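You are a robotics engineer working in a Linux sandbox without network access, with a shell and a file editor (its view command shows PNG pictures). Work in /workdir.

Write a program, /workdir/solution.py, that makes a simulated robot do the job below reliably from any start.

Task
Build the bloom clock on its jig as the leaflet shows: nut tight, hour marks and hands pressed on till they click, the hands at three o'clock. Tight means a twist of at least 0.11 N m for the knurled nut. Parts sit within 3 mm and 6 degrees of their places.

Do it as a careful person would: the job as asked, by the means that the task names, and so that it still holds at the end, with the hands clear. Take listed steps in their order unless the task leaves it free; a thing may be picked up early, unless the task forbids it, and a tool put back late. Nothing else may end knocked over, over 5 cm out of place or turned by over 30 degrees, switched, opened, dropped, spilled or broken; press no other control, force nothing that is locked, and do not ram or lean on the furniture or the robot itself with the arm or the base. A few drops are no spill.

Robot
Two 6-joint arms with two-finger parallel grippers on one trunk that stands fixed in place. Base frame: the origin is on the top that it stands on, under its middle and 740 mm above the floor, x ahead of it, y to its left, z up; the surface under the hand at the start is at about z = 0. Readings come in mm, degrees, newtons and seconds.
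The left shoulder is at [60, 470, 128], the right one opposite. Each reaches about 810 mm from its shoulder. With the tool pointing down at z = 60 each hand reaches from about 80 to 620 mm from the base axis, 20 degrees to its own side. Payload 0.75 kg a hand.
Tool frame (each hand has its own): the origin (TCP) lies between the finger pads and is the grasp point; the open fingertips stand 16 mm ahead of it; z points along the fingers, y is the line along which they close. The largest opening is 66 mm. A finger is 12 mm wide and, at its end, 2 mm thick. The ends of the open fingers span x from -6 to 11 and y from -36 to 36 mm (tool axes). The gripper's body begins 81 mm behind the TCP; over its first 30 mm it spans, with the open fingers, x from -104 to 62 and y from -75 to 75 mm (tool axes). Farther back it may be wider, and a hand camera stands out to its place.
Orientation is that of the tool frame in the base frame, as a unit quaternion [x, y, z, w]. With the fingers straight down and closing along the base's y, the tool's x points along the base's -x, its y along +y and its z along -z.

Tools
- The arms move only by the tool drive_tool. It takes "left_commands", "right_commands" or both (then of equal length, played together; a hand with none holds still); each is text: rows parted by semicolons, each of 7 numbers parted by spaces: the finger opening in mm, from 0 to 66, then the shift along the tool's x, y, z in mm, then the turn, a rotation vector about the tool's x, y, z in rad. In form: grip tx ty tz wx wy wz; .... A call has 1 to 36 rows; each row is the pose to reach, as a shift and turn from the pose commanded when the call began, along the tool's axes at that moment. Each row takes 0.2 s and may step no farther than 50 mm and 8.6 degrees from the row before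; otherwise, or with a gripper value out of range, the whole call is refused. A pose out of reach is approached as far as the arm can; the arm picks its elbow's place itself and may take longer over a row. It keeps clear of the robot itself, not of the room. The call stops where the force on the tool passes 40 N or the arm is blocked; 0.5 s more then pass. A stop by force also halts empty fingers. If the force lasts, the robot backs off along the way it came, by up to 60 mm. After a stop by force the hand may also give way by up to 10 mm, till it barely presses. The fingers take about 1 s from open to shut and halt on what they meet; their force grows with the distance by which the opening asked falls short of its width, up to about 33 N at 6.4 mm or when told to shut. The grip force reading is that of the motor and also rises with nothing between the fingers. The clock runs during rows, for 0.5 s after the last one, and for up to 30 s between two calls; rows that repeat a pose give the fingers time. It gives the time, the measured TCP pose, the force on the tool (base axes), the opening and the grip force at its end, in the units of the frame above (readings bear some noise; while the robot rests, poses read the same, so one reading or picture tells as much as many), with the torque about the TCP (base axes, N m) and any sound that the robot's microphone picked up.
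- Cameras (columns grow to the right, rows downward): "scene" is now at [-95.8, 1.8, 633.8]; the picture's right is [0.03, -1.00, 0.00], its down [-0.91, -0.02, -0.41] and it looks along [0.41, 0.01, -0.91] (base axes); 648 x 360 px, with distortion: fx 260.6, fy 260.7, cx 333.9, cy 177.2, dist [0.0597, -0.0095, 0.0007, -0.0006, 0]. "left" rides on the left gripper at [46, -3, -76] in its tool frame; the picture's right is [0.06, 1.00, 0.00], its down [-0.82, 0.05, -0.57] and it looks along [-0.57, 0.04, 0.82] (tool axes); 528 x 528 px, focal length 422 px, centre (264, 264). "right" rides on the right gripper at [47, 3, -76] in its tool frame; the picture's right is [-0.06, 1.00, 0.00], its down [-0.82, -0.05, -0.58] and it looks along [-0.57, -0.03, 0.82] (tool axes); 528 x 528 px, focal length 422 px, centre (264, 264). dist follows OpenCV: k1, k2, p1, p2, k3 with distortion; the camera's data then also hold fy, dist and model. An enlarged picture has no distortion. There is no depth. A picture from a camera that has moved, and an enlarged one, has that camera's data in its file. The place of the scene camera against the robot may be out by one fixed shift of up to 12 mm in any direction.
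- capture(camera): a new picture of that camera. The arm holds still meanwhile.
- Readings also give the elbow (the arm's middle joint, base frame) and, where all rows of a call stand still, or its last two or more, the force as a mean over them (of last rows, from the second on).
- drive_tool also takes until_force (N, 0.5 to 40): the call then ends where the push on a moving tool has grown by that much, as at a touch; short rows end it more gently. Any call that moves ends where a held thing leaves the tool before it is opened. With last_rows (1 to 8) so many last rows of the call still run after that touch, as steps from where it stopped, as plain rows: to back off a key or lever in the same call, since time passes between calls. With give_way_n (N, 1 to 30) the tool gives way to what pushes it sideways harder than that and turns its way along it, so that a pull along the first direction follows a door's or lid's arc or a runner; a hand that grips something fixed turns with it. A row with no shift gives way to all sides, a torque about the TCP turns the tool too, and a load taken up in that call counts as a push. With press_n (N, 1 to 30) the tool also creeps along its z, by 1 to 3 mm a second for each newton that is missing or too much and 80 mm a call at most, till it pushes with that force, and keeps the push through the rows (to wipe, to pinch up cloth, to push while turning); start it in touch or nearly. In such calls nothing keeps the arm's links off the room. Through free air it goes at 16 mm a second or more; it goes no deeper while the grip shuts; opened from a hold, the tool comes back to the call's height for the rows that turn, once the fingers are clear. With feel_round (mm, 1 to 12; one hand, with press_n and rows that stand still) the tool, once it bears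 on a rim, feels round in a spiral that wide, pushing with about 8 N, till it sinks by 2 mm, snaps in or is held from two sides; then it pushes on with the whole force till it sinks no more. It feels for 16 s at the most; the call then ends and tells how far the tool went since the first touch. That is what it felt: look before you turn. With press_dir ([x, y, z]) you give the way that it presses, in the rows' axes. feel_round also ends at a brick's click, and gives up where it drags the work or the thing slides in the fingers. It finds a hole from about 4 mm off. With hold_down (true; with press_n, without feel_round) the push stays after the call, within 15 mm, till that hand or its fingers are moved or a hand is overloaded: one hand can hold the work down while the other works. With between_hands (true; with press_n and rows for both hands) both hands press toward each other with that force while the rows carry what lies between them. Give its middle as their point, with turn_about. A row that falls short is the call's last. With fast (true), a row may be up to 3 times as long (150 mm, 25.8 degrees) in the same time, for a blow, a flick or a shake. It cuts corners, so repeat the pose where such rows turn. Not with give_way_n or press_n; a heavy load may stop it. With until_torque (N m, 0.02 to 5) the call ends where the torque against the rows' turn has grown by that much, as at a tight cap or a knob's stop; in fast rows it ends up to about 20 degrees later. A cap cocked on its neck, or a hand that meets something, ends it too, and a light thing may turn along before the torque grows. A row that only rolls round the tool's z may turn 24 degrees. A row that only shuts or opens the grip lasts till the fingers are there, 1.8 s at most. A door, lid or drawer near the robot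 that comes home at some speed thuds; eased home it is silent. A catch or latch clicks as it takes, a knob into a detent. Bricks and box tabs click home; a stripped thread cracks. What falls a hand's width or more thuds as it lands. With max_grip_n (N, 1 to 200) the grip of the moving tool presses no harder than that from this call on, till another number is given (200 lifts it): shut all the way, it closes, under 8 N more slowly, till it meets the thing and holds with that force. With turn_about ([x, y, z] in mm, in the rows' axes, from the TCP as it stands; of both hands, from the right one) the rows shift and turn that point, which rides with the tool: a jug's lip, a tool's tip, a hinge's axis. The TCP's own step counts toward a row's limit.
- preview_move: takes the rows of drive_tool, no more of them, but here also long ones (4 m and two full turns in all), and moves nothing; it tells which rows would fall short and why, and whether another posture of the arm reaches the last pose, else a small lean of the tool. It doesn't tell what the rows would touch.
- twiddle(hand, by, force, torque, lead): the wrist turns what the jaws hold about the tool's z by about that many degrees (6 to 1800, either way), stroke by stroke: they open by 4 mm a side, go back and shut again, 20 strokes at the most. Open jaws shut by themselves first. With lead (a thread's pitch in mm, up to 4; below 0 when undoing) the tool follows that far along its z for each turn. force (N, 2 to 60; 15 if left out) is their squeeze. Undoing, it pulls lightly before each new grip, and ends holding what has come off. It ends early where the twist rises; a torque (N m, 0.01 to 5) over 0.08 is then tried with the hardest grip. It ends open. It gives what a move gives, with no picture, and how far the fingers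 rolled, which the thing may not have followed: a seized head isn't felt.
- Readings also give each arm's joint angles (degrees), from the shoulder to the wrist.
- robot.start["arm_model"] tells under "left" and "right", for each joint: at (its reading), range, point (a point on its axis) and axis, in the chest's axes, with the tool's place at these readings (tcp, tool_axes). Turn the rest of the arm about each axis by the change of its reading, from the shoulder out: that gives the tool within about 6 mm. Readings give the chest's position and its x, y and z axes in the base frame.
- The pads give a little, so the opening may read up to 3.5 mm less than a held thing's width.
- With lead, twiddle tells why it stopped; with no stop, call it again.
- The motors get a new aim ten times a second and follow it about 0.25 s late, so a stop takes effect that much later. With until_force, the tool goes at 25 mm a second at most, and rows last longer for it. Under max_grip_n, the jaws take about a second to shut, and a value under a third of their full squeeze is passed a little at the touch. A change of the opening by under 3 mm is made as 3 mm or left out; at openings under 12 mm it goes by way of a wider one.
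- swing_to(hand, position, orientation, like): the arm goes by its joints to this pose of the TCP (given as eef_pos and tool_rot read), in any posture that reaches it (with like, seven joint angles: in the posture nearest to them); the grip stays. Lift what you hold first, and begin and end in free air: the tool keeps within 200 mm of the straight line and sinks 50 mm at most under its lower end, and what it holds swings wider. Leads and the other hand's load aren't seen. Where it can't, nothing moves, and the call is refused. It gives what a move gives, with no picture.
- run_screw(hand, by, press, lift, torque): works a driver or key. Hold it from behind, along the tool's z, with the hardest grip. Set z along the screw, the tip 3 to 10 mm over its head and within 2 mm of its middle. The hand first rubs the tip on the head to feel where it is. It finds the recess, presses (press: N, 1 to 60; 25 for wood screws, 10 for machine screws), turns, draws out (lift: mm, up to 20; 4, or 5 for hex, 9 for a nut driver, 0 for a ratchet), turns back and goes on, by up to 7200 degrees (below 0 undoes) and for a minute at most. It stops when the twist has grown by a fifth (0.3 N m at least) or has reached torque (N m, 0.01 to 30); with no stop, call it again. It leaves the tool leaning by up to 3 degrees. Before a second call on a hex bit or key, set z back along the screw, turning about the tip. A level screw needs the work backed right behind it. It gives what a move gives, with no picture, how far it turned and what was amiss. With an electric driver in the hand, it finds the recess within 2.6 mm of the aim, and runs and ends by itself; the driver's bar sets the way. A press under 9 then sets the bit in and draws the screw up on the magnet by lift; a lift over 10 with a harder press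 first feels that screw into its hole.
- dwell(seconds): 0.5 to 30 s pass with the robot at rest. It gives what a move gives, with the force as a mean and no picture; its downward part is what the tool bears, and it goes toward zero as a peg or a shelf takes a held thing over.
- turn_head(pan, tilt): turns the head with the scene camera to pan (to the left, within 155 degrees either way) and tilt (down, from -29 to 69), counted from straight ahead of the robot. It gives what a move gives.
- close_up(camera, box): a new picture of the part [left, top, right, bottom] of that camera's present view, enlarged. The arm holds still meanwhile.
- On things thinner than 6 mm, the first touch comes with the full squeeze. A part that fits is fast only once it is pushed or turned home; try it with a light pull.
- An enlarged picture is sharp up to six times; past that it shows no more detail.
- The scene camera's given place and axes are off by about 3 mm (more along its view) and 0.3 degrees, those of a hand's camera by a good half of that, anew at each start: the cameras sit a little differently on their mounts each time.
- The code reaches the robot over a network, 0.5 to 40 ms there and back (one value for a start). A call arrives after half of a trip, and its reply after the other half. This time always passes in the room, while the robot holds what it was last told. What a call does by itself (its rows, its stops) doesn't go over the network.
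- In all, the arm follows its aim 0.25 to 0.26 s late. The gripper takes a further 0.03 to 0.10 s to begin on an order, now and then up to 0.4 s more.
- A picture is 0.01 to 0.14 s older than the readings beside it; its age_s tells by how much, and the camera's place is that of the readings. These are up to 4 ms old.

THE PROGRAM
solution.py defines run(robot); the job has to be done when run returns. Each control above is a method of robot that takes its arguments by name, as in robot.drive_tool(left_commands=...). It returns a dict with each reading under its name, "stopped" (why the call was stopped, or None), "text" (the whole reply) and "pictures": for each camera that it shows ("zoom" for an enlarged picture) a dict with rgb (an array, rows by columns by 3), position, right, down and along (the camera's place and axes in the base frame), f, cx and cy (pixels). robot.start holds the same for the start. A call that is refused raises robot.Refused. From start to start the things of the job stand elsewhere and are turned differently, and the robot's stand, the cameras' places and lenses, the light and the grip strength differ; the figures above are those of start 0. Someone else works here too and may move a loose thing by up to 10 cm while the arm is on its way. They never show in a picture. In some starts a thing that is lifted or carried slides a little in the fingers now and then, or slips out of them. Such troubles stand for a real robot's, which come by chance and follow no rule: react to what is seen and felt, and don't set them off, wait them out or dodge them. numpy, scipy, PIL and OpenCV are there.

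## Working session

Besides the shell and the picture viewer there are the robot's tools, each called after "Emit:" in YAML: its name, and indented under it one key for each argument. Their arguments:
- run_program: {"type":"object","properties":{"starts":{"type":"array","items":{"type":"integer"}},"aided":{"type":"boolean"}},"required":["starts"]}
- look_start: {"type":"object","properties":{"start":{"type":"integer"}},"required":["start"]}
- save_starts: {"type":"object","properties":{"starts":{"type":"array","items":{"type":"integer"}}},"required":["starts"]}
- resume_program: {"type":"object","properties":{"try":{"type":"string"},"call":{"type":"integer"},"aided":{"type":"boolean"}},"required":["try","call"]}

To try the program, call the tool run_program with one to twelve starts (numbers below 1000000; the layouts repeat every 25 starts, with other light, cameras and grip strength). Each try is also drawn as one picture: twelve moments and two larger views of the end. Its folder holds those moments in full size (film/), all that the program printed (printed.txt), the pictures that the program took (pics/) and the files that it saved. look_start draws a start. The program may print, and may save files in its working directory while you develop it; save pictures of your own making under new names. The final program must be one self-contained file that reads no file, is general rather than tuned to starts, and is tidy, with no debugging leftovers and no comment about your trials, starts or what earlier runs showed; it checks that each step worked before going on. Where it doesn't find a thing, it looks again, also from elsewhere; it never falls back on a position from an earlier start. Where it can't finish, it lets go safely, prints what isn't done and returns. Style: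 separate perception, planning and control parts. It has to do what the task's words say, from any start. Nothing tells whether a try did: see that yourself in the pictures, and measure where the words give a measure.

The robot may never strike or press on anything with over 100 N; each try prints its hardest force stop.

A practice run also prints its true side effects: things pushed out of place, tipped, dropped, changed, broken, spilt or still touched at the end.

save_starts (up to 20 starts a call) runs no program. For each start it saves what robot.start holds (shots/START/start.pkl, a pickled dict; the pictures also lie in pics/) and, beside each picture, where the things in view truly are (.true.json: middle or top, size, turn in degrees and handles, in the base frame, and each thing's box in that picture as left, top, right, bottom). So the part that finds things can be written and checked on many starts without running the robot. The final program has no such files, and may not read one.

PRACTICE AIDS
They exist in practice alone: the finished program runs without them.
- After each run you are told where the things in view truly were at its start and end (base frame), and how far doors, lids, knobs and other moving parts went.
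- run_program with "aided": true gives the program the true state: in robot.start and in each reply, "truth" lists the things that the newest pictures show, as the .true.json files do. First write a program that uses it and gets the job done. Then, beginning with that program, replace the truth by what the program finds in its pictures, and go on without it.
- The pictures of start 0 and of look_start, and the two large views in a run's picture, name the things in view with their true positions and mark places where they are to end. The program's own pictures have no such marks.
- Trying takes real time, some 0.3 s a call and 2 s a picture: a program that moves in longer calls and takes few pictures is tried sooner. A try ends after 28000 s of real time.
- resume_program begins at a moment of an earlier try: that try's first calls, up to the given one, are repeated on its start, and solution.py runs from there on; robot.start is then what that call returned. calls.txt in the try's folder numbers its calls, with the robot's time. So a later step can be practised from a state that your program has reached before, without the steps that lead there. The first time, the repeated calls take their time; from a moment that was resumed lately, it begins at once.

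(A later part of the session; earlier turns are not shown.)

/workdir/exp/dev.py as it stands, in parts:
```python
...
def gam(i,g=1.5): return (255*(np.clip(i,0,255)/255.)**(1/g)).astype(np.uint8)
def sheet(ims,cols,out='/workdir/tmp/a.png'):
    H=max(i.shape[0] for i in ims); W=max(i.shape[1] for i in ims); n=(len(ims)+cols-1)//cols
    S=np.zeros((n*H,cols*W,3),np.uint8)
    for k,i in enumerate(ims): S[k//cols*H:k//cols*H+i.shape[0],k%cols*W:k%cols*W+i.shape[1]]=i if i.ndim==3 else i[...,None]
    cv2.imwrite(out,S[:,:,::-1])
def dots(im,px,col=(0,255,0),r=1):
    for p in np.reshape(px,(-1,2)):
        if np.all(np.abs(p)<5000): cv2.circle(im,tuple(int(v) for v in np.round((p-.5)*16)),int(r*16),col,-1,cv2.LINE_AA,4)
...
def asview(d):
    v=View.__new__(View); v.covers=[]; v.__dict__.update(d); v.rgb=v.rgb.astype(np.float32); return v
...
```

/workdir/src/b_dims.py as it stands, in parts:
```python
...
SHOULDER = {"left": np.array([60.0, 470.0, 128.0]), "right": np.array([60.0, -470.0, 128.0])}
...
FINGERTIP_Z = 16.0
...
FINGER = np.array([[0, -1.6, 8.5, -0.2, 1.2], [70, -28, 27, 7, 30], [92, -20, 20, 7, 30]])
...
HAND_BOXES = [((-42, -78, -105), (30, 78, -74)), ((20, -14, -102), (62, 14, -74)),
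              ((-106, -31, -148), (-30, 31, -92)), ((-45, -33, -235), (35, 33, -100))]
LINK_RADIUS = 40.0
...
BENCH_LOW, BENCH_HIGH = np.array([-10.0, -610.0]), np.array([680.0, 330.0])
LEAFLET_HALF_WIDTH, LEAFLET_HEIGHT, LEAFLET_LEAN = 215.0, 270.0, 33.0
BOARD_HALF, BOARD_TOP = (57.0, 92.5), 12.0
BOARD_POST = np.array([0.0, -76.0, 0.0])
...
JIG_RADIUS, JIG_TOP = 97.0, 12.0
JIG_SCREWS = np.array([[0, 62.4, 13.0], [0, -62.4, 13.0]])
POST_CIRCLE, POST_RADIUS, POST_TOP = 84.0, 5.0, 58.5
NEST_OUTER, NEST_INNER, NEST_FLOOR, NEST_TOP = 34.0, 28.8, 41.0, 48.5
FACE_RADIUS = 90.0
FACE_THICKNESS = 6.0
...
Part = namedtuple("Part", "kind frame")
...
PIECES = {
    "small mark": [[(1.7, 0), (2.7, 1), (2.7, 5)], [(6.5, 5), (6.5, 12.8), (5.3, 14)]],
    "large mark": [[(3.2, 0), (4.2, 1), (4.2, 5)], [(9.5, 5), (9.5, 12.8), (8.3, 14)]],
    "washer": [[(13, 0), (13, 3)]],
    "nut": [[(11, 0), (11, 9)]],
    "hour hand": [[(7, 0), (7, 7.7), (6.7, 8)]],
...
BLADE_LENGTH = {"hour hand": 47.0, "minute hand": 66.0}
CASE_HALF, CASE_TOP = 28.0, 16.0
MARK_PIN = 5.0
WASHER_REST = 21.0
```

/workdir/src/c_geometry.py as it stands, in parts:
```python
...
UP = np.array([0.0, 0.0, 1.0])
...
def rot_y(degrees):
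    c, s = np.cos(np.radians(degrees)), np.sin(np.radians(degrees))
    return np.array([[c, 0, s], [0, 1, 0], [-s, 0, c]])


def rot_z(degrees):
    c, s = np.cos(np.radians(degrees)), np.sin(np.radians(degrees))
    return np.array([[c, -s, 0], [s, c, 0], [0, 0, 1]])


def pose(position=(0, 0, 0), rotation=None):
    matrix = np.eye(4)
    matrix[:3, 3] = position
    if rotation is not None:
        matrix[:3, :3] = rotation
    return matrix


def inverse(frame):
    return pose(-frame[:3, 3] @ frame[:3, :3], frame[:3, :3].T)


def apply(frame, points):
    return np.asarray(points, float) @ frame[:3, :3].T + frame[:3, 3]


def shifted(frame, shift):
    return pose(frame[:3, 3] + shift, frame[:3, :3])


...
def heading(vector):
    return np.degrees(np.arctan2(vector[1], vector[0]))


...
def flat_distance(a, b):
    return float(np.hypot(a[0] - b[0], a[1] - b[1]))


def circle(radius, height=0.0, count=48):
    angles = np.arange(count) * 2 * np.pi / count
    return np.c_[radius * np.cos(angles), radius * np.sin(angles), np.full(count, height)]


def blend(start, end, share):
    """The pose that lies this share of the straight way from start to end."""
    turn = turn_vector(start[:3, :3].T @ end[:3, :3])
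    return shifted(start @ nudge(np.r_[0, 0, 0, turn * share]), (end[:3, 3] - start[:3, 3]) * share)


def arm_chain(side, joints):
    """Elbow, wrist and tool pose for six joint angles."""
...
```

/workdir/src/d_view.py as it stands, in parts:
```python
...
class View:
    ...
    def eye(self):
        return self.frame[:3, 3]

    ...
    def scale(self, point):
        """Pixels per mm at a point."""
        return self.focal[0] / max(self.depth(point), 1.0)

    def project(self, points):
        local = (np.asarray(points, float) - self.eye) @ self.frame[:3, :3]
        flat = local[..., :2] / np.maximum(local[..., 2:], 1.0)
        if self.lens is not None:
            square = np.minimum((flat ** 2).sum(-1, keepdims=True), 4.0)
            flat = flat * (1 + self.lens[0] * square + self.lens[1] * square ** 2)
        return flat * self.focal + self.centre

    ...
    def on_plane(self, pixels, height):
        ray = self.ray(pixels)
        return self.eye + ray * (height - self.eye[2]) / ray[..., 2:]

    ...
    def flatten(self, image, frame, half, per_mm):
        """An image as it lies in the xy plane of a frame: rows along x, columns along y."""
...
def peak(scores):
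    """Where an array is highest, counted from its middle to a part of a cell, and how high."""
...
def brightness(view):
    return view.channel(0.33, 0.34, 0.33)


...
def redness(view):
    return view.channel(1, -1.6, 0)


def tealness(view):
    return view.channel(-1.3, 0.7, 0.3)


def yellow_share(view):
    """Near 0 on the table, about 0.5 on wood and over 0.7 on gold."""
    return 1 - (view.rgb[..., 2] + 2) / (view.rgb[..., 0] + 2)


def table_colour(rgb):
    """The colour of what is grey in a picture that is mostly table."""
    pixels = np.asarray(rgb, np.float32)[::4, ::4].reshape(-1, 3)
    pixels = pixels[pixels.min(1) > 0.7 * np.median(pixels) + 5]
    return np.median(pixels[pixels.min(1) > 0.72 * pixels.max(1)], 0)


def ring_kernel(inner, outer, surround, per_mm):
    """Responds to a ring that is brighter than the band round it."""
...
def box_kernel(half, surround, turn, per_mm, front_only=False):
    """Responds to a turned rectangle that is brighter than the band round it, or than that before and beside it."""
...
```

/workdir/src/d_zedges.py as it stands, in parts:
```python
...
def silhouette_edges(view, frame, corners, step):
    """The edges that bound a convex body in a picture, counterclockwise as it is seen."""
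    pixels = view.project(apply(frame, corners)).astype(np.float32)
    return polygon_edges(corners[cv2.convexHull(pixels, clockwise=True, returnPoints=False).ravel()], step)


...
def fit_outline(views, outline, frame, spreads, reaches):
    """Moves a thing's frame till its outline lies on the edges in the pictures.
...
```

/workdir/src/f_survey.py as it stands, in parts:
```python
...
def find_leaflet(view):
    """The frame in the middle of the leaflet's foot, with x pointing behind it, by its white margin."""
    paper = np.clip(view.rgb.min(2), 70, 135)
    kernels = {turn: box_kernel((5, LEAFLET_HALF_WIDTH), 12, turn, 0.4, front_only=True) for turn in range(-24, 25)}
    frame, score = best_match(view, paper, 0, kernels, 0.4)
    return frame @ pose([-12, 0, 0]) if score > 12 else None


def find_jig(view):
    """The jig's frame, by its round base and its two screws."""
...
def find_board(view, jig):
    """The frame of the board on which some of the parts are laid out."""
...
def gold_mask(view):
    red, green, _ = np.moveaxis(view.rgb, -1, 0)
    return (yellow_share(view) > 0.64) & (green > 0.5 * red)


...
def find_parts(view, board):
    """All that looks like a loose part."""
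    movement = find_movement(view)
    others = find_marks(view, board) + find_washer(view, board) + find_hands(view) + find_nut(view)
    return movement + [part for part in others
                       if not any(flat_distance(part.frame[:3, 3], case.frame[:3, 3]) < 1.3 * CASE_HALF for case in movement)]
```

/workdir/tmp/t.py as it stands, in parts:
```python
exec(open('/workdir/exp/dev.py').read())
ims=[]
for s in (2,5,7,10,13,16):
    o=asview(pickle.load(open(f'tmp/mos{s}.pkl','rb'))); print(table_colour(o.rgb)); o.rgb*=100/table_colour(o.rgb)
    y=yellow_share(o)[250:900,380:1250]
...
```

View /workdir/tmp/a.png

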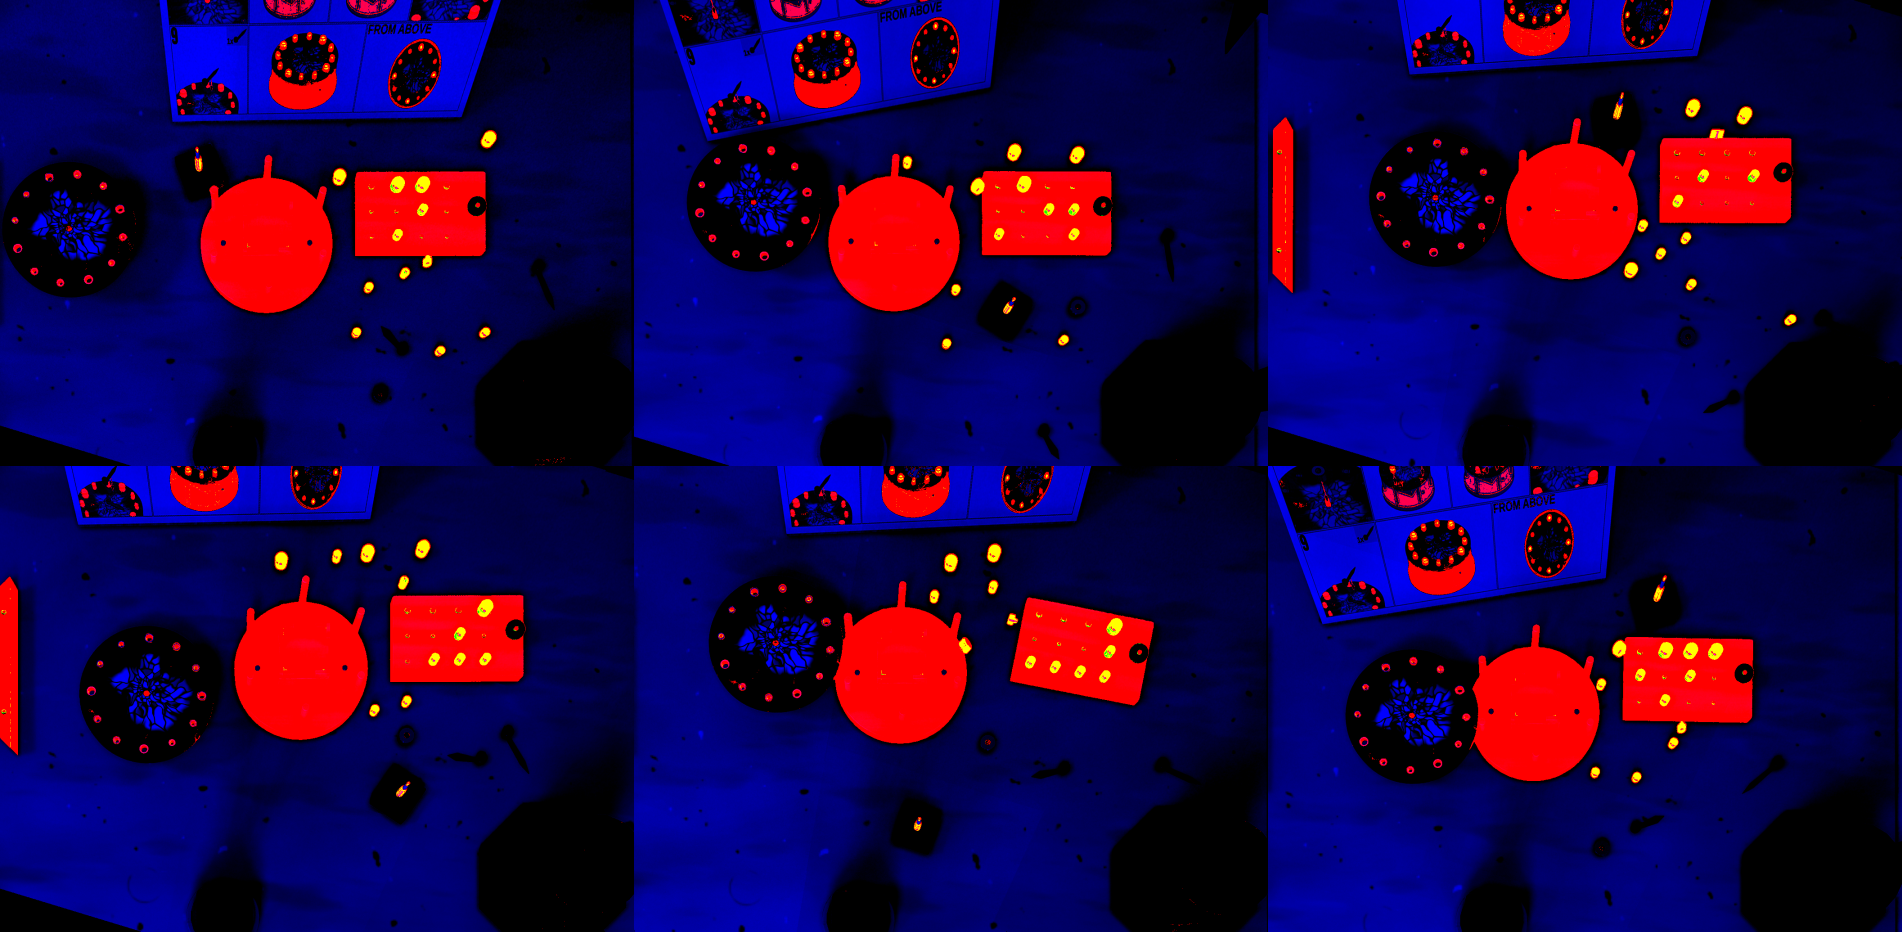

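```bash
cd /workdir; python3 - <<'E'
p='/workdir/src/f_survey.py'; s=open(p).read()
s=s.replace('''    paper = np.clip(view.rgb.min(2), 70, 135)
''','''    paper = np.clip(view.rgb.min(2) - 95, 0, 30)
''').replace("score > 12 else None","score > 8 else None").replace("yellow_share(view) > 0.64","yellow_share(view) > 0.61")
open(p,'w').write(s)
E
cat > tmp/sv.py <<'E'
exec(open('/workdir/exp/dev.py').read())
ims=[]
for s in sys.argv[1:]:
    o=asview(pickle.load(open(f'tmp/mos{s}.pkl','rb'))); o.rgb*=100/table_colour(o.rgb)
    _bm=best_match; sc=[]
    def best_match(*a):
        r=_bm(*a); sc.append(round(r[1],2)); return r
    lf=find_leaflet(o); jig=find_jig(o); bd=find_board(o,jig); P=find_parts(o,bd); best_match=_bm
    f=lambda F:(*F[:2,3].round().astype(int).tolist(),round(float(heading(F[:3,0])),1)) if F is not None else None
    print(s,f(lf),f(jig),f(bd),sc,[sum(p.kind==k for p in P) for k in PIECES],[apply(inverse(bd),p.frame[:3,3]) for p in P if p.kind=='washer' and bd is not None])
    im=gam(o.rgb*1.3,1.2).copy()
    if lf is not None: dots(im,o.project(apply(lf,[[0,y,0] for y in np.linspace(-215,215,30)])),r=3)
    dots(im,o.project(apply(jig,circle(97,12))),r=3)
    if bd is not None: dots(im,o.project(apply(bd,[[a*57,b*92.5,12] for a in(-1,1) for b in(-1,1)])),r=4)
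    for p in P:
        px=o.project(apply(p.frame,[0,0,9])); cv2.putText(im,p.kind[:2],tuple(int(v) for v in px+[12,0]),0,1,(255,255,0),2); dots(im,px,(0,0,255),3)
    ims.append(cv2.resize(im,None,fx=.45,fy=.45,interpolation=cv2.INTER_AREA))
sheet(ims,3)
E
python3 tmp/sv.py 2 5 7 10 13 16
```

```text
2 (496, -140, 1.0) (312, -64, 0.2) (356, -288, 0.0) [23.53, 0.87, 0.65, 0.63] [8, 4, 1, 1, 1, 1, 1] [array([  2.04, -76.51,  21.  ])]
5 (504, 12, 11.0) (314, -55, -0.1) (356, -277, -2.0) [18.24, 0.87, 0.67, 0.66] [8, 4, 1, 1, 1, 1, 1] [array([  5.41, -74.96,  21.  ])]
7 (576, -93, 4.0) (362, -119, -0.1) None [22.95, 0.83, 0.59, 0.59] [10, 3, 1, 1, 1, 1, 1] []
10 (590, -4, 1.0) (371, -114, 0.2) None [24.41, 0.78, 0.52, 0.62] [8, 4, 1, 1, 1, 1, 1] []
13 (582, -115, 3.0) (365, -64, 0.1) (402, -330, -12.0) [22.3, 0.79, 0.6, 0.7] [8, 3, 1, 1, 1, 1, 1] [array([ -0.65, -76.14,  21.  ])]
16 (473, 36, 9.0) (308, -63, -0.2) (356, -288, -2.0) [22.32, 0.83, 0.68, 0.64] [9, 4, 1, 1, 1, 1, 0] [array([  3.56, -75.23,  21.  ])]
```

View /workdir/tmp/a.png

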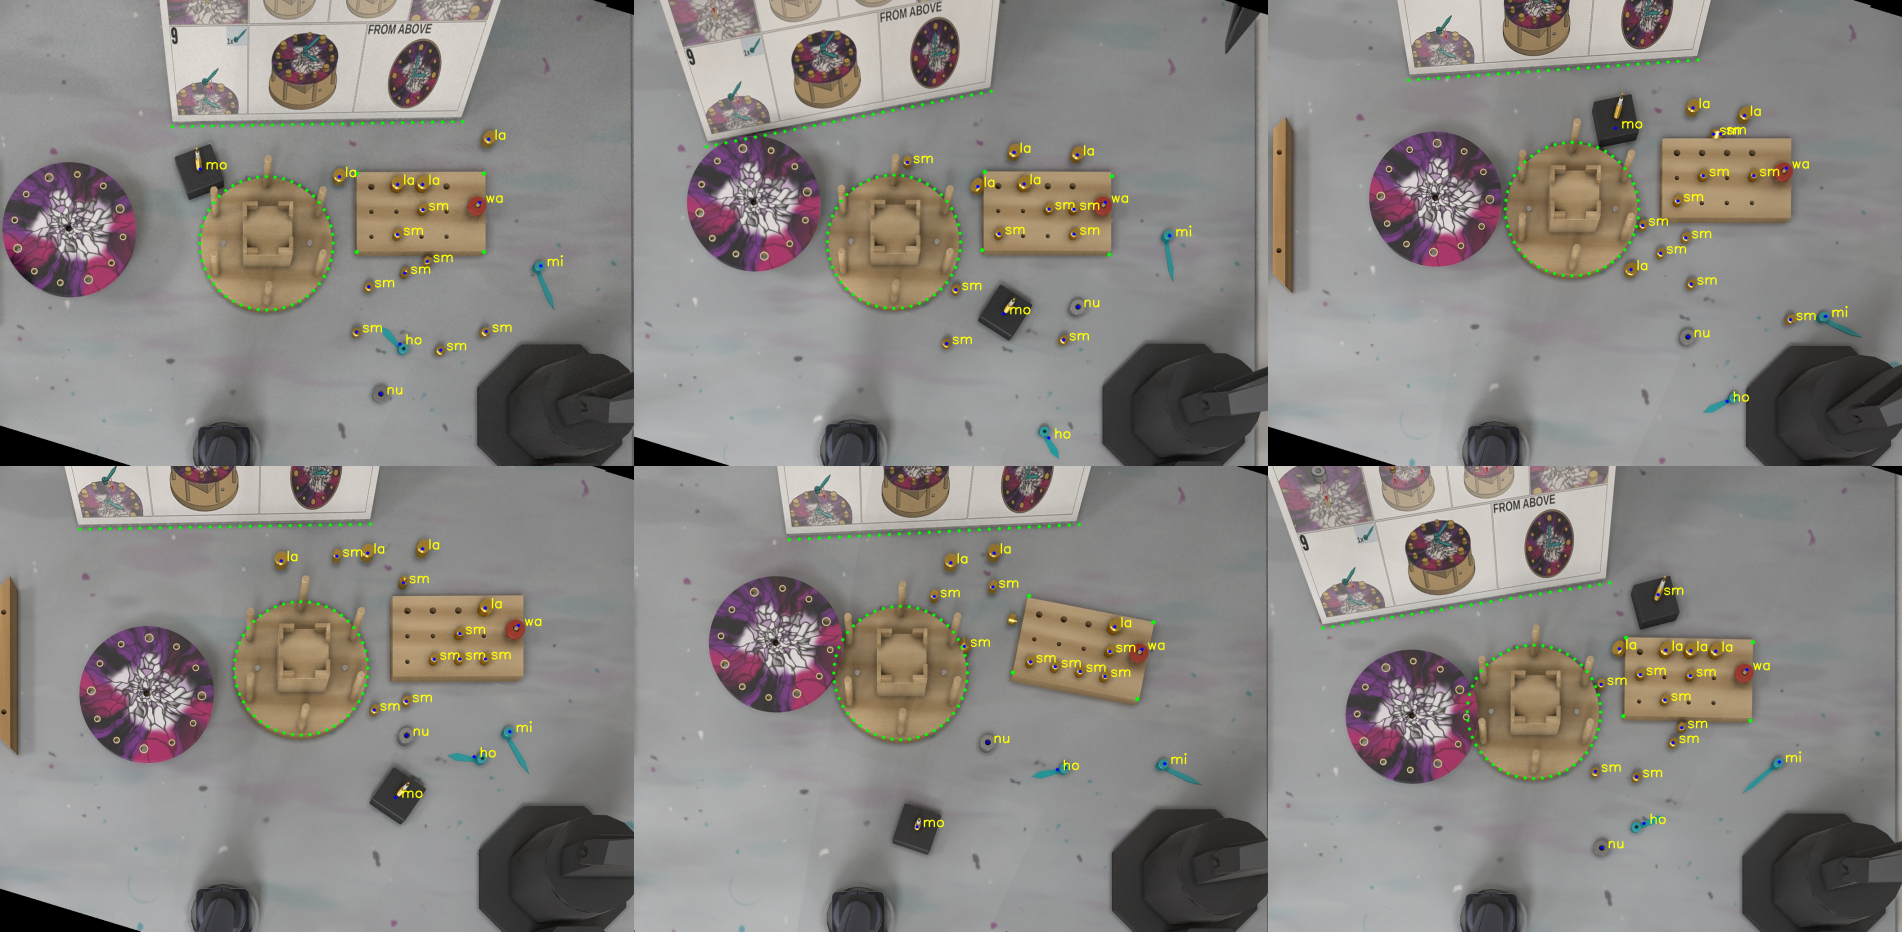

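```bash
cd /workdir; cat > src/f_survey.py <<'E'


# ======================================================================================
# Perception: finding things roughly, in an overhead picture in which the table's grey is 100
# ======================================================================================

BENCH_MIDDLE, BENCH_REACH = (BENCH_LOW + BENCH_HIGH) / 2, (BENCH_HIGH - BENCH_LOW).max() / 2


def best_match(view, image, height, kernels, per_mm, middle=BENCH_MIDDLE, reach=BENCH_REACH):
    """The level frame at which one of these kernels, listed by their turn, fits an image best, and how well."""
    rim = max(len(kernel) for kernel in kernels.values()) // 2
    flat = view.flatten(image.astype(np.float32), pose([*middle[:2], height]), reach + rim / per_mm, per_mm)
    matches = {turn: peak(cv2.matchTemplate(flat, kernel, cv2.TM_CCORR)) for turn, kernel in kernels.items()}
    turn = max(matches, key=lambda turn: matches[turn][1])
    return pose([*middle[:2] + matches[turn][0] / per_mm, 0], rot_z(turn)), matches[turn][1]


def patches(view, mask, least, most):
    """The pixels of each patch in a mask whose area on the table lies between these, in square mm."""
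    count, labels, stats, _ = cv2.connectedComponentsWithStats(mask.astype(np.uint8))
    for label in range(1, count):
        left, top, width, height, size = stats[label]
        if least < size / view.scale(view.on_plane([left, top], 0)) ** 2 < most:
            yield np.argwhere(labels[top:top + height, left:left + width] == label)[:, ::-1] + [left + 0.5, top + 0.5]


def values_at(image, pixels):
    return image[pixels[:, 1].astype(int), pixels[:, 0].astype(int)]


def tidied(mask, gaps, specks=1):
    """A mask with its narrow gaps filled and its narrow specks taken away; both widths are in pixels."""
    closed = cv2.morphologyEx(mask.astype(np.uint8), cv2.MORPH_CLOSE, cv2.getStructuringElement(cv2.MORPH_ELLIPSE, (gaps, gaps)))
    return cv2.morphologyEx(closed, cv2.MORPH_OPEN, cv2.getStructuringElement(cv2.MORPH_ELLIPSE, (specks, specks)))


def wood_mask(view):
    return (yellow_share(view) > 0.25) & (view.rgb[..., 1] > 0.6 * view.rgb[..., 0])


def gold_mask(view):
    red, green, _ = np.moveaxis(view.rgb, -1, 0)
    share = yellow_share(view)
    return ((share > 0.61) | (share > 0.3) & (red > 190)) & (green > 0.5 * red)


def find_leaflet(view):
    """The frame in the middle of the leaflet's foot, with x pointing behind it, by its white margin."""
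    kernels = {turn: box_kernel((5, LEAFLET_HALF_WIDTH), 12, turn, 0.4, front_only=True) for turn in range(-24, 25)}
    frame, score = best_match(view, np.clip(view.rgb.min(2) - 95, 0, 30), 0, kernels, 0.4)
    return frame @ pose([-10, 0, 0]) if score > 8 else None


def find_jig(view):
    """The jig's frame, by its round base and its two screws."""
    wood = wood_mask(view)
    frame, score = best_match(view, wood, JIG_TOP, {0: ring_kernel(0, JIG_RADIUS, 12, 0.5)}, 0.5)
    matches = [best_match(view, ~wood, screw[2], {0: ring_kernel(0, 4, 4, 2)}, 2, screw, 18) for screw in apply(frame, JIG_SCREWS)]
    left, right = (screw[:3, 3] for screw, _ in matches)
    if min(score, *(strength for _, strength in matches)) < 0.4 or abs(flat_distance(left, right) - 2 * JIG_SCREWS[0, 1]) > 6:
        return None
    return pose((left + right) / 2, rot_z(heading(left - right) - 90))


def find_board(view, jig):
    """The frame of the board on which some of the parts are laid out."""
    wood = (yellow_share(view) > 0.25).astype(np.float32)
    cv2.fillConvexPoly(wood, view.project(apply(jig, circle(JIG_RADIUS + 3, JIG_TOP))).astype(np.int32), 0)
    kernels = {turn: box_kernel(np.add(BOARD_HALF, 3), 10, turn, 0.3) for turn in range(-42, 43, 3)}
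    frame, score = best_match(view, wood, BOARD_TOP / 2, kernels, 0.3)
    if score < 0.55:
        return None
    corners = box_corners((-BOARD_HALF[0], -BOARD_HALF[1], 0), (*BOARD_HALF, BOARD_TOP))
    image = 100 * yellow_share(view).clip(0, 0.42)
    return fit_outline([view], lambda view, frame: [(image, silhouette_edges(view, frame, corners, 6), 10)],
                       frame, (5, 5, 0, 0, 0, 3), (8, 4, 2))[0]


def find_movement(view, bench):
    """Gold with a dark square case round it."""
    dark = (brightness(view) < 62) & (view.rgb.min(2) > 0.65 * view.rgb.max(2))
    gold = tidied(gold_mask(view), 5)
    kernels = {turn: box_kernel((CASE_HALF + 2, CASE_HALF + 2), 10, turn, 0.5) for turn in range(-45, 45, 5)}
    cases = []
    for pixels in patches(view, gold, 25, 400):
        foot = bench.foot_under(view, pixels.mean(0), 25)
        if view.flatten(dark.astype(np.float32), pose(foot + CASE_TOP * UP), 20, 0.5).mean() > 0.55:
            cases.append((*best_match(view, dark | gold, foot[2] + CASE_TOP / 2, kernels, 0.5, foot, 14), foot[2]))
    return [Part("movement", shifted(frame, height * UP)) for frame, score, height in cases if score > 0.4][:1]


def find_marks(view, bench):
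    """Gold patches, the largest first, each taken to stand upright."""
    sized = []
    for pixels in patches(view, tidied(gold_mask(view), 5, 7), 75, 900):
        foot = bench.foot_under(view, pixels.mean(0), 9)
        if bench.on_board(foot, 8):
            foot = view.on_plane(pixels.mean(0), BOARD_TOP - MARK_PIN + 9) - 9 * UP
        slant = flat_distance(foot, view.eye) / view.eye[2]
        sized.append((len(pixels) / view.scale(foot) ** 2 / (195 + 130 * slant), foot))
    return [Part("large mark" if size > 1 else "small mark", pose(foot)) for size, foot in sorted(sized, key=lambda item: -item[0])]


def find_washer(view, bench):
    washers = []
    for pixels in patches(view, (redness(view) > 20) & (yellow_share(view) > 0.62), 250, 900):
        foot = view.on_plane(pixels.mean(0), WASHER_REST + 1.5) - 1.5 * UP
        if bench.board is None or flat_distance(foot, apply(bench.board, BOARD_POST)) > 12:
            foot = bench.foot_under(view, pixels.mean(0), 1.5)
        washers.append(Part("washer", pose(foot)))
    return washers


def find_hands(view, bench):
    """Teal patches: the hub is where one is thickest, the tip lies farthest from it."""
    mask, hands = (tealness(view) > 22) & (view.rgb[..., 0] < 0.5 * view.rgb[..., 1]), []
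    thickness = cv2.distanceTransform(tidied(mask, 13), cv2.DIST_L2, 5)
    for pixels in patches(view, mask, 220, 1100):
        depth = values_at(thickness, pixels)
        hub = bench.foot_under(view, pixels[depth > 0.8 * depth.max()].mean(0), 4)
        reaches = view.on_plane(pixels, hub[2] + 1) - hub
        tip = reaches[np.argmax(np.linalg.norm(reaches, axis=1))]
        kind = min(BLADE_LENGTH, key=lambda kind: abs(BLADE_LENGTH[kind] - 2 - np.linalg.norm(tip)))
        hands.append(Part(kind, pose(hub, rot_z(heading(tip)))))
    return hands


def find_nut(view, bench):
    """Dark bores with an even grey ring round them, the clearest first."""
    per_mm, light = view.scale(np.zeros(3)), brightness(view)
    grey = (view.rgb.min(2) > 0.75 * view.rgb.max(2)) & (light > 62)
    ring, bore = (np.maximum(ring_kernel(*radii, 1, per_mm), 0) for radii in ((5.5, 9.5), (0, 3.4)))
    shade = cv2.filter2D(light, -1, bore) / (cv2.filter2D(light, -1, ring) + 1)
    likely = (shade < 0.5) & (cv2.filter2D(grey.astype(np.float32), -1, ring) > 0.9)
    spots = sorted(patches(view, likely, 0, 60), key=lambda pixels: values_at(shade, pixels).min())
    return [Part("nut", pose(bench.foot_under(view, pixels.mean(0), 9))) for pixels in spots]


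def find_parts(view, bench):
    """All that looks like a part of the kit and lies where one can."""
    cases = find_movement(view, bench)
    others = [part for find in (find_marks, find_washer, find_hands, find_nut) for part in find(view, bench)
              if not any(flat_distance(part.frame[:3, 3], case.frame[:3, 3]) < 1.2 * CASE_HALF for case in cases)]
    return [part for part in cases + others if bench.may_lie_at(part.frame[:3, 3])]
E
cat >> src/c_geometry.py <<'E'
E
python3 - <<'E'
p='/workdir/src/c_geometry.py'; s=open(p).read()
s=s.replace('''def blend(''','''def box_corners(low, high):
    return np.array(list(product(*zip(low, high))), float)


def blend(''')
open(p,'w').write(s)
E
cat > src/k_bench.py <<'E'


# ======================================================================================
# Planning: what stands where, and how near an arm comes to it
# ======================================================================================

class Solid:
    """A convex obstacle: all that lies behind some planes and, given a radius, within that of its frame's z."""

    def __init__(self, frame, planes, radius=None, margin=0.0):
        self.back, self.planes, self.radius, self.margin = inverse(frame), np.array(planes, float), radius, margin

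    @classmethod
    def box(cls, frame, low, high, margin=0.0):
        return cls(frame, np.c_[np.r_[-np.eye(3), np.eye(3)], np.r_[np.negative(low), high]], None, margin)

    @classmethod
    def drum(cls, frame, radius, bottom, top, margin=0.0):
        return cls(frame, [[0, 0, -1, -bottom], [0, 0, 1, top]], radius, margin)

    def distance(self, points):
        local = apply(self.back, points)
        beyond = local @ self.planes[:, :3].T - self.planes[:, 3]
        if self.radius is not None:
            beyond = np.c_[beyond, np.hypot(local[:, 0], local[:, 1]) - self.radius]
        return np.sqrt((np.maximum(beyond, 0) ** 2).sum(1)) + np.minimum(beyond.max(1), 0) - self.margin


def part_solids(part, margin=0.0):
    solids = [Solid.drum(part.frame, max(radius for radius, _ in piece), piece[0][1], piece[-1][1], margin) for piece in PIECES[part.kind]]
    if part.kind == "movement":
        solids.append(Solid.box(part.frame, (-CASE_HALF, -CASE_HALF, 0), (CASE_HALF, CASE_HALF, CASE_TOP), margin))
    if part.kind in BLADE_LENGTH:
        solids.append(Solid.box(part.frame, (0, -5, 0), (BLADE_LENGTH[part.kind], 5, 1.5), margin))
    return solids


def box_skin(low, high, step):
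    """Points on the surface of a box."""
    lines = [np.linspace(a, b, int((b - a) / step) + 2) for a, b in zip(low, high)]
    points = np.array(list(product(*lines)))
    return points[np.any((points == low) | (points == high), axis=1)]


@lru_cache(maxsize=None)
def hand_balls(opening):
    """Balls (x, y, z, radius) that stand for a hand; the radii also allow for errors in its turn."""
    balls = [np.c_[skin, np.full(len(skin), 5.0)] for skin in (box_skin(*box, 15) for box in HAND_BOXES)]
    for height in (0, 3, 6, 10, 15, 21, 28, 36, 44, 52, 61, 70, 80, 92):
        least, most, inner, outer = (np.interp(height, FINGER[:, 0], column) for column in FINGER.T[1:])
        section = np.unique(box_skin((least, inner, 0), (most, outer, 0), 5 + height / 8), axis=0)
        for side in (-1, 1):
            balls.append(np.c_[section[:, 0], side * (section[:, 1] + opening / 2),
                               np.tile([FINGERTIP_Z - height, 0.05 * height], (len(section), 1))])
    return np.concatenate(balls)


def part_balls(part):
    """Balls that stand for a part that is carried."""
    points = [circle(radius, height, 8) for piece in PIECES[part.kind] for radius, height in piece]
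    if part.kind == "movement":
        points.append(box_skin((-CASE_HALF, -CASE_HALF, 0), (CASE_HALF, CASE_HALF, CASE_TOP), 9))
    if part.kind in BLADE_LENGTH:
        points.append(box_skin((0, -4, 0), (BLADE_LENGTH[part.kind], 4, 1), 6))
    points = apply(part.frame, np.concatenate(points))
    return np.c_[points, np.zeros(len(points))]


class Bench:
    """What is known of the table and the things on it."""

    def __init__(self):
        self.leaflet = self.jig = self.board = self.face = None
        self.loose = []
        self.fitted = []

    def on_board(self, point, inset=0.0):
        return self.board is not None and np.all(np.abs(apply(inverse(self.board), point)[:2]) < np.subtract(BOARD_HALF, inset))

    def on_face(self, point, inset=0.0):
        return self.face is not None and flat_distance(point, self.face[:3, 3]) < FACE_RADIUS - inset

    def on_jig(self, point, inset=0.0):
        return self.jig is not None and flat_distance(point, self.jig[:3, 3]) < JIG_RADIUS - inset

    def foot_under(self, view, pixel, rise):
        """The foot of a thing of which a pixel shows a point this high, on the first top that can bear it."""
        tops = [(BOARD_TOP, self.on_board), (JIG_TOP, self.on_jig)]
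        if self.face is not None:
            tops.insert(0, (self.face[2, 3], self.on_face))
        for height, bears in tops:
            if bears(view.on_plane(pixel, height + rise), 3):
                return view.on_plane(pixel, height + rise) - rise * UP
        return view.on_plane(pixel, rise) - rise * UP

    def may_lie_at(self, point):
        """Whether a loose part may lie here: in the open, and where none has been fitted."""
        return (min(solid.distance(point[None] + 20 * UP)[0] for solid in self.room()) > -10 and point[1] < BENCH_HIGH[1] - 60
                and all(flat_distance(point, part.frame[:3, 3]) > 12 for part in self.fitted))

    def room(self):
        """The bounds of the work space, the robot's own feet and the leaflet."""
        solids = [Solid(pose(), [[0, 1, 0, BENCH_LOW[1]]], margin=15), Solid.drum(pose(), 45, 0, 700, 10),
                  Solid(pose(), [[0, -1, 0, -285], [0, 0, 1, 25]], margin=5), Solid(pose(), [[-1, 0, 0, -490], [0, -1, 0, -400]], margin=10)]
        solids += [Solid.drum(pose(shoulder * [1, 1, 0]), radius, 0, top, 5) for shoulder in SHOULDER.values()
                   for radius, top in ((103, 20), (80, 165))]
        if self.leaflet is not None:
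            solids.append(Solid(self.leaflet, [[*rot_y(LEAFLET_LEAN) @ [-1, 0, 0], 0], [0, 0, 1, LEAFLET_HEIGHT],
                                               [0, 1, 0, LEAFLET_HALF_WIDTH + 8], [0, -1, 0, LEAFLET_HALF_WIDTH + 8]], margin=5))
        return solids

    def solids(self, without=(), face=True):
        """All obstacles but some parts."""
        solids = self.room() + [Solid(pose(), [[0, 0, 1, 0]])]
        if self.jig is not None:
            solids += [Solid.drum(self.jig, JIG_RADIUS, 0, JIG_TOP),
                       Solid.box(self.jig, (-NEST_OUTER, -NEST_OUTER, 0), (NEST_OUTER, NEST_OUTER, NEST_TOP))]
            solids += [Solid.drum(self.jig @ pose(place), POST_RADIUS, 0, POST_TOP) for place in circle(POST_CIRCLE, 0, 6)]
        if self.board is not None:
            solids += [Solid.box(self.board, (-BOARD_HALF[0], -BOARD_HALF[1], 0), (*BOARD_HALF, BOARD_TOP)),
                       Solid.drum(self.board @ pose(BOARD_POST), 6, 0, WASHER_REST)]
        if self.face is not None and face:
            solids.append(Solid.drum(self.face, FACE_RADIUS, -FACE_THICKNESS, 0))
        for parts, margin in ((self.loose, 1.5), (self.fitted, 0.0)):
            solids += [solid for part in parts if not any(part is other for other in without) for solid in part_solids(part, margin)]
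        return solids


def clearance(solids, side, joints, opening, held=None, enough=30.0):
    """How near an arm comes to obstacles, counted up to what is enough; `held` is a part in its tool frame."""
    elbow, wrist, tool = arm_chain(side, joints)
    balls = hand_balls(round(opening))
    if held is not None:
        balls = np.concatenate([balls, part_balls(held)])
    points = np.concatenate([apply(tool, balls[:, :3]), np.linspace(elbow, wrist, 8)])
    radii = np.r_[balls[:, 3], np.full(8, LINK_RADIUS)]
    # Only what comes near a few large balls round the hand has to be looked at closely.
    coarse = np.concatenate([apply(tool, [[0, 0, 0], [-15, 0, -110]]), np.linspace(elbow, wrist, 4)])
    sizes = np.array([100, 130, 90, 90, 90, 90])
    return min([enough] + [(solid.distance(points) - radii).min() for solid in solids
                           if (solid.distance(coarse) - sizes).min() < enough])
E
sed -i 's/P=find_parts(o,bd)/B=Bench(); B.leaflet,B.jig,B.board=lf,jig,bd; B.face=pose(spot_face(o,[280,100,51],200)); P=find_parts(o,B)/; s/,sc,\[sum/,sc[:5],[sum/' tmp/sv.py; python3 tmp/sv.py 2 5 7 10 13 16
```

```text
2 (498, -140, 1.0) (312, -64, 0.2) (360, -288, 0.3) [23.53, 0.87, 0.88, 0.88, 0.83] [8, 4, 1, 1, 1, 1, 1] [array([ -1.58, -76.24,  21.  ])]
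5 (506, 12, 11.0) (314, -55, -0.1) (359, -278, -0.3) [18.24, 0.87, 0.89, 0.89, 0.82] [8, 4, 1, 1, 1, 1, 1] [array([  0.13, -74.18,  21.  ])]
7 (578, -92, 4.0) (362, -119, -0.1) (406, -343, -0.1) [22.95, 0.83, 0.82, 0.88, 0.78] [9, 3, 1, 1, 1, 1, 1] [array([  0.72, -76.25,  21.  ])]
10 (592, -3, 1.0) (371, -114, 0.2) (421, -346, 0.2) [24.41, 0.78, 0.88, 0.88, 0.71] [8, 4, 1, 1, 1, 1, 1] [array([ -2.06, -73.4 ,  21.  ])]
13 (584, -115, 3.0) (365, -64, 0.1) (401, -332, -11.1) [22.3, 0.79, 0.88, 0.87, 0.77] [9, 3, 1, 1, 1, 1, 1] [array([ -1.78, -73.63,  21.  ])]
16 (475, 37, 9.0) (308, -63, -0.2) (358, -289, -1.2) [22.32, 0.83, 0.9, 0.88, 0.82] [8, 4, 1, 1, 1, 1, 1] [array([  0.02, -74.14,  21.  ])]
```

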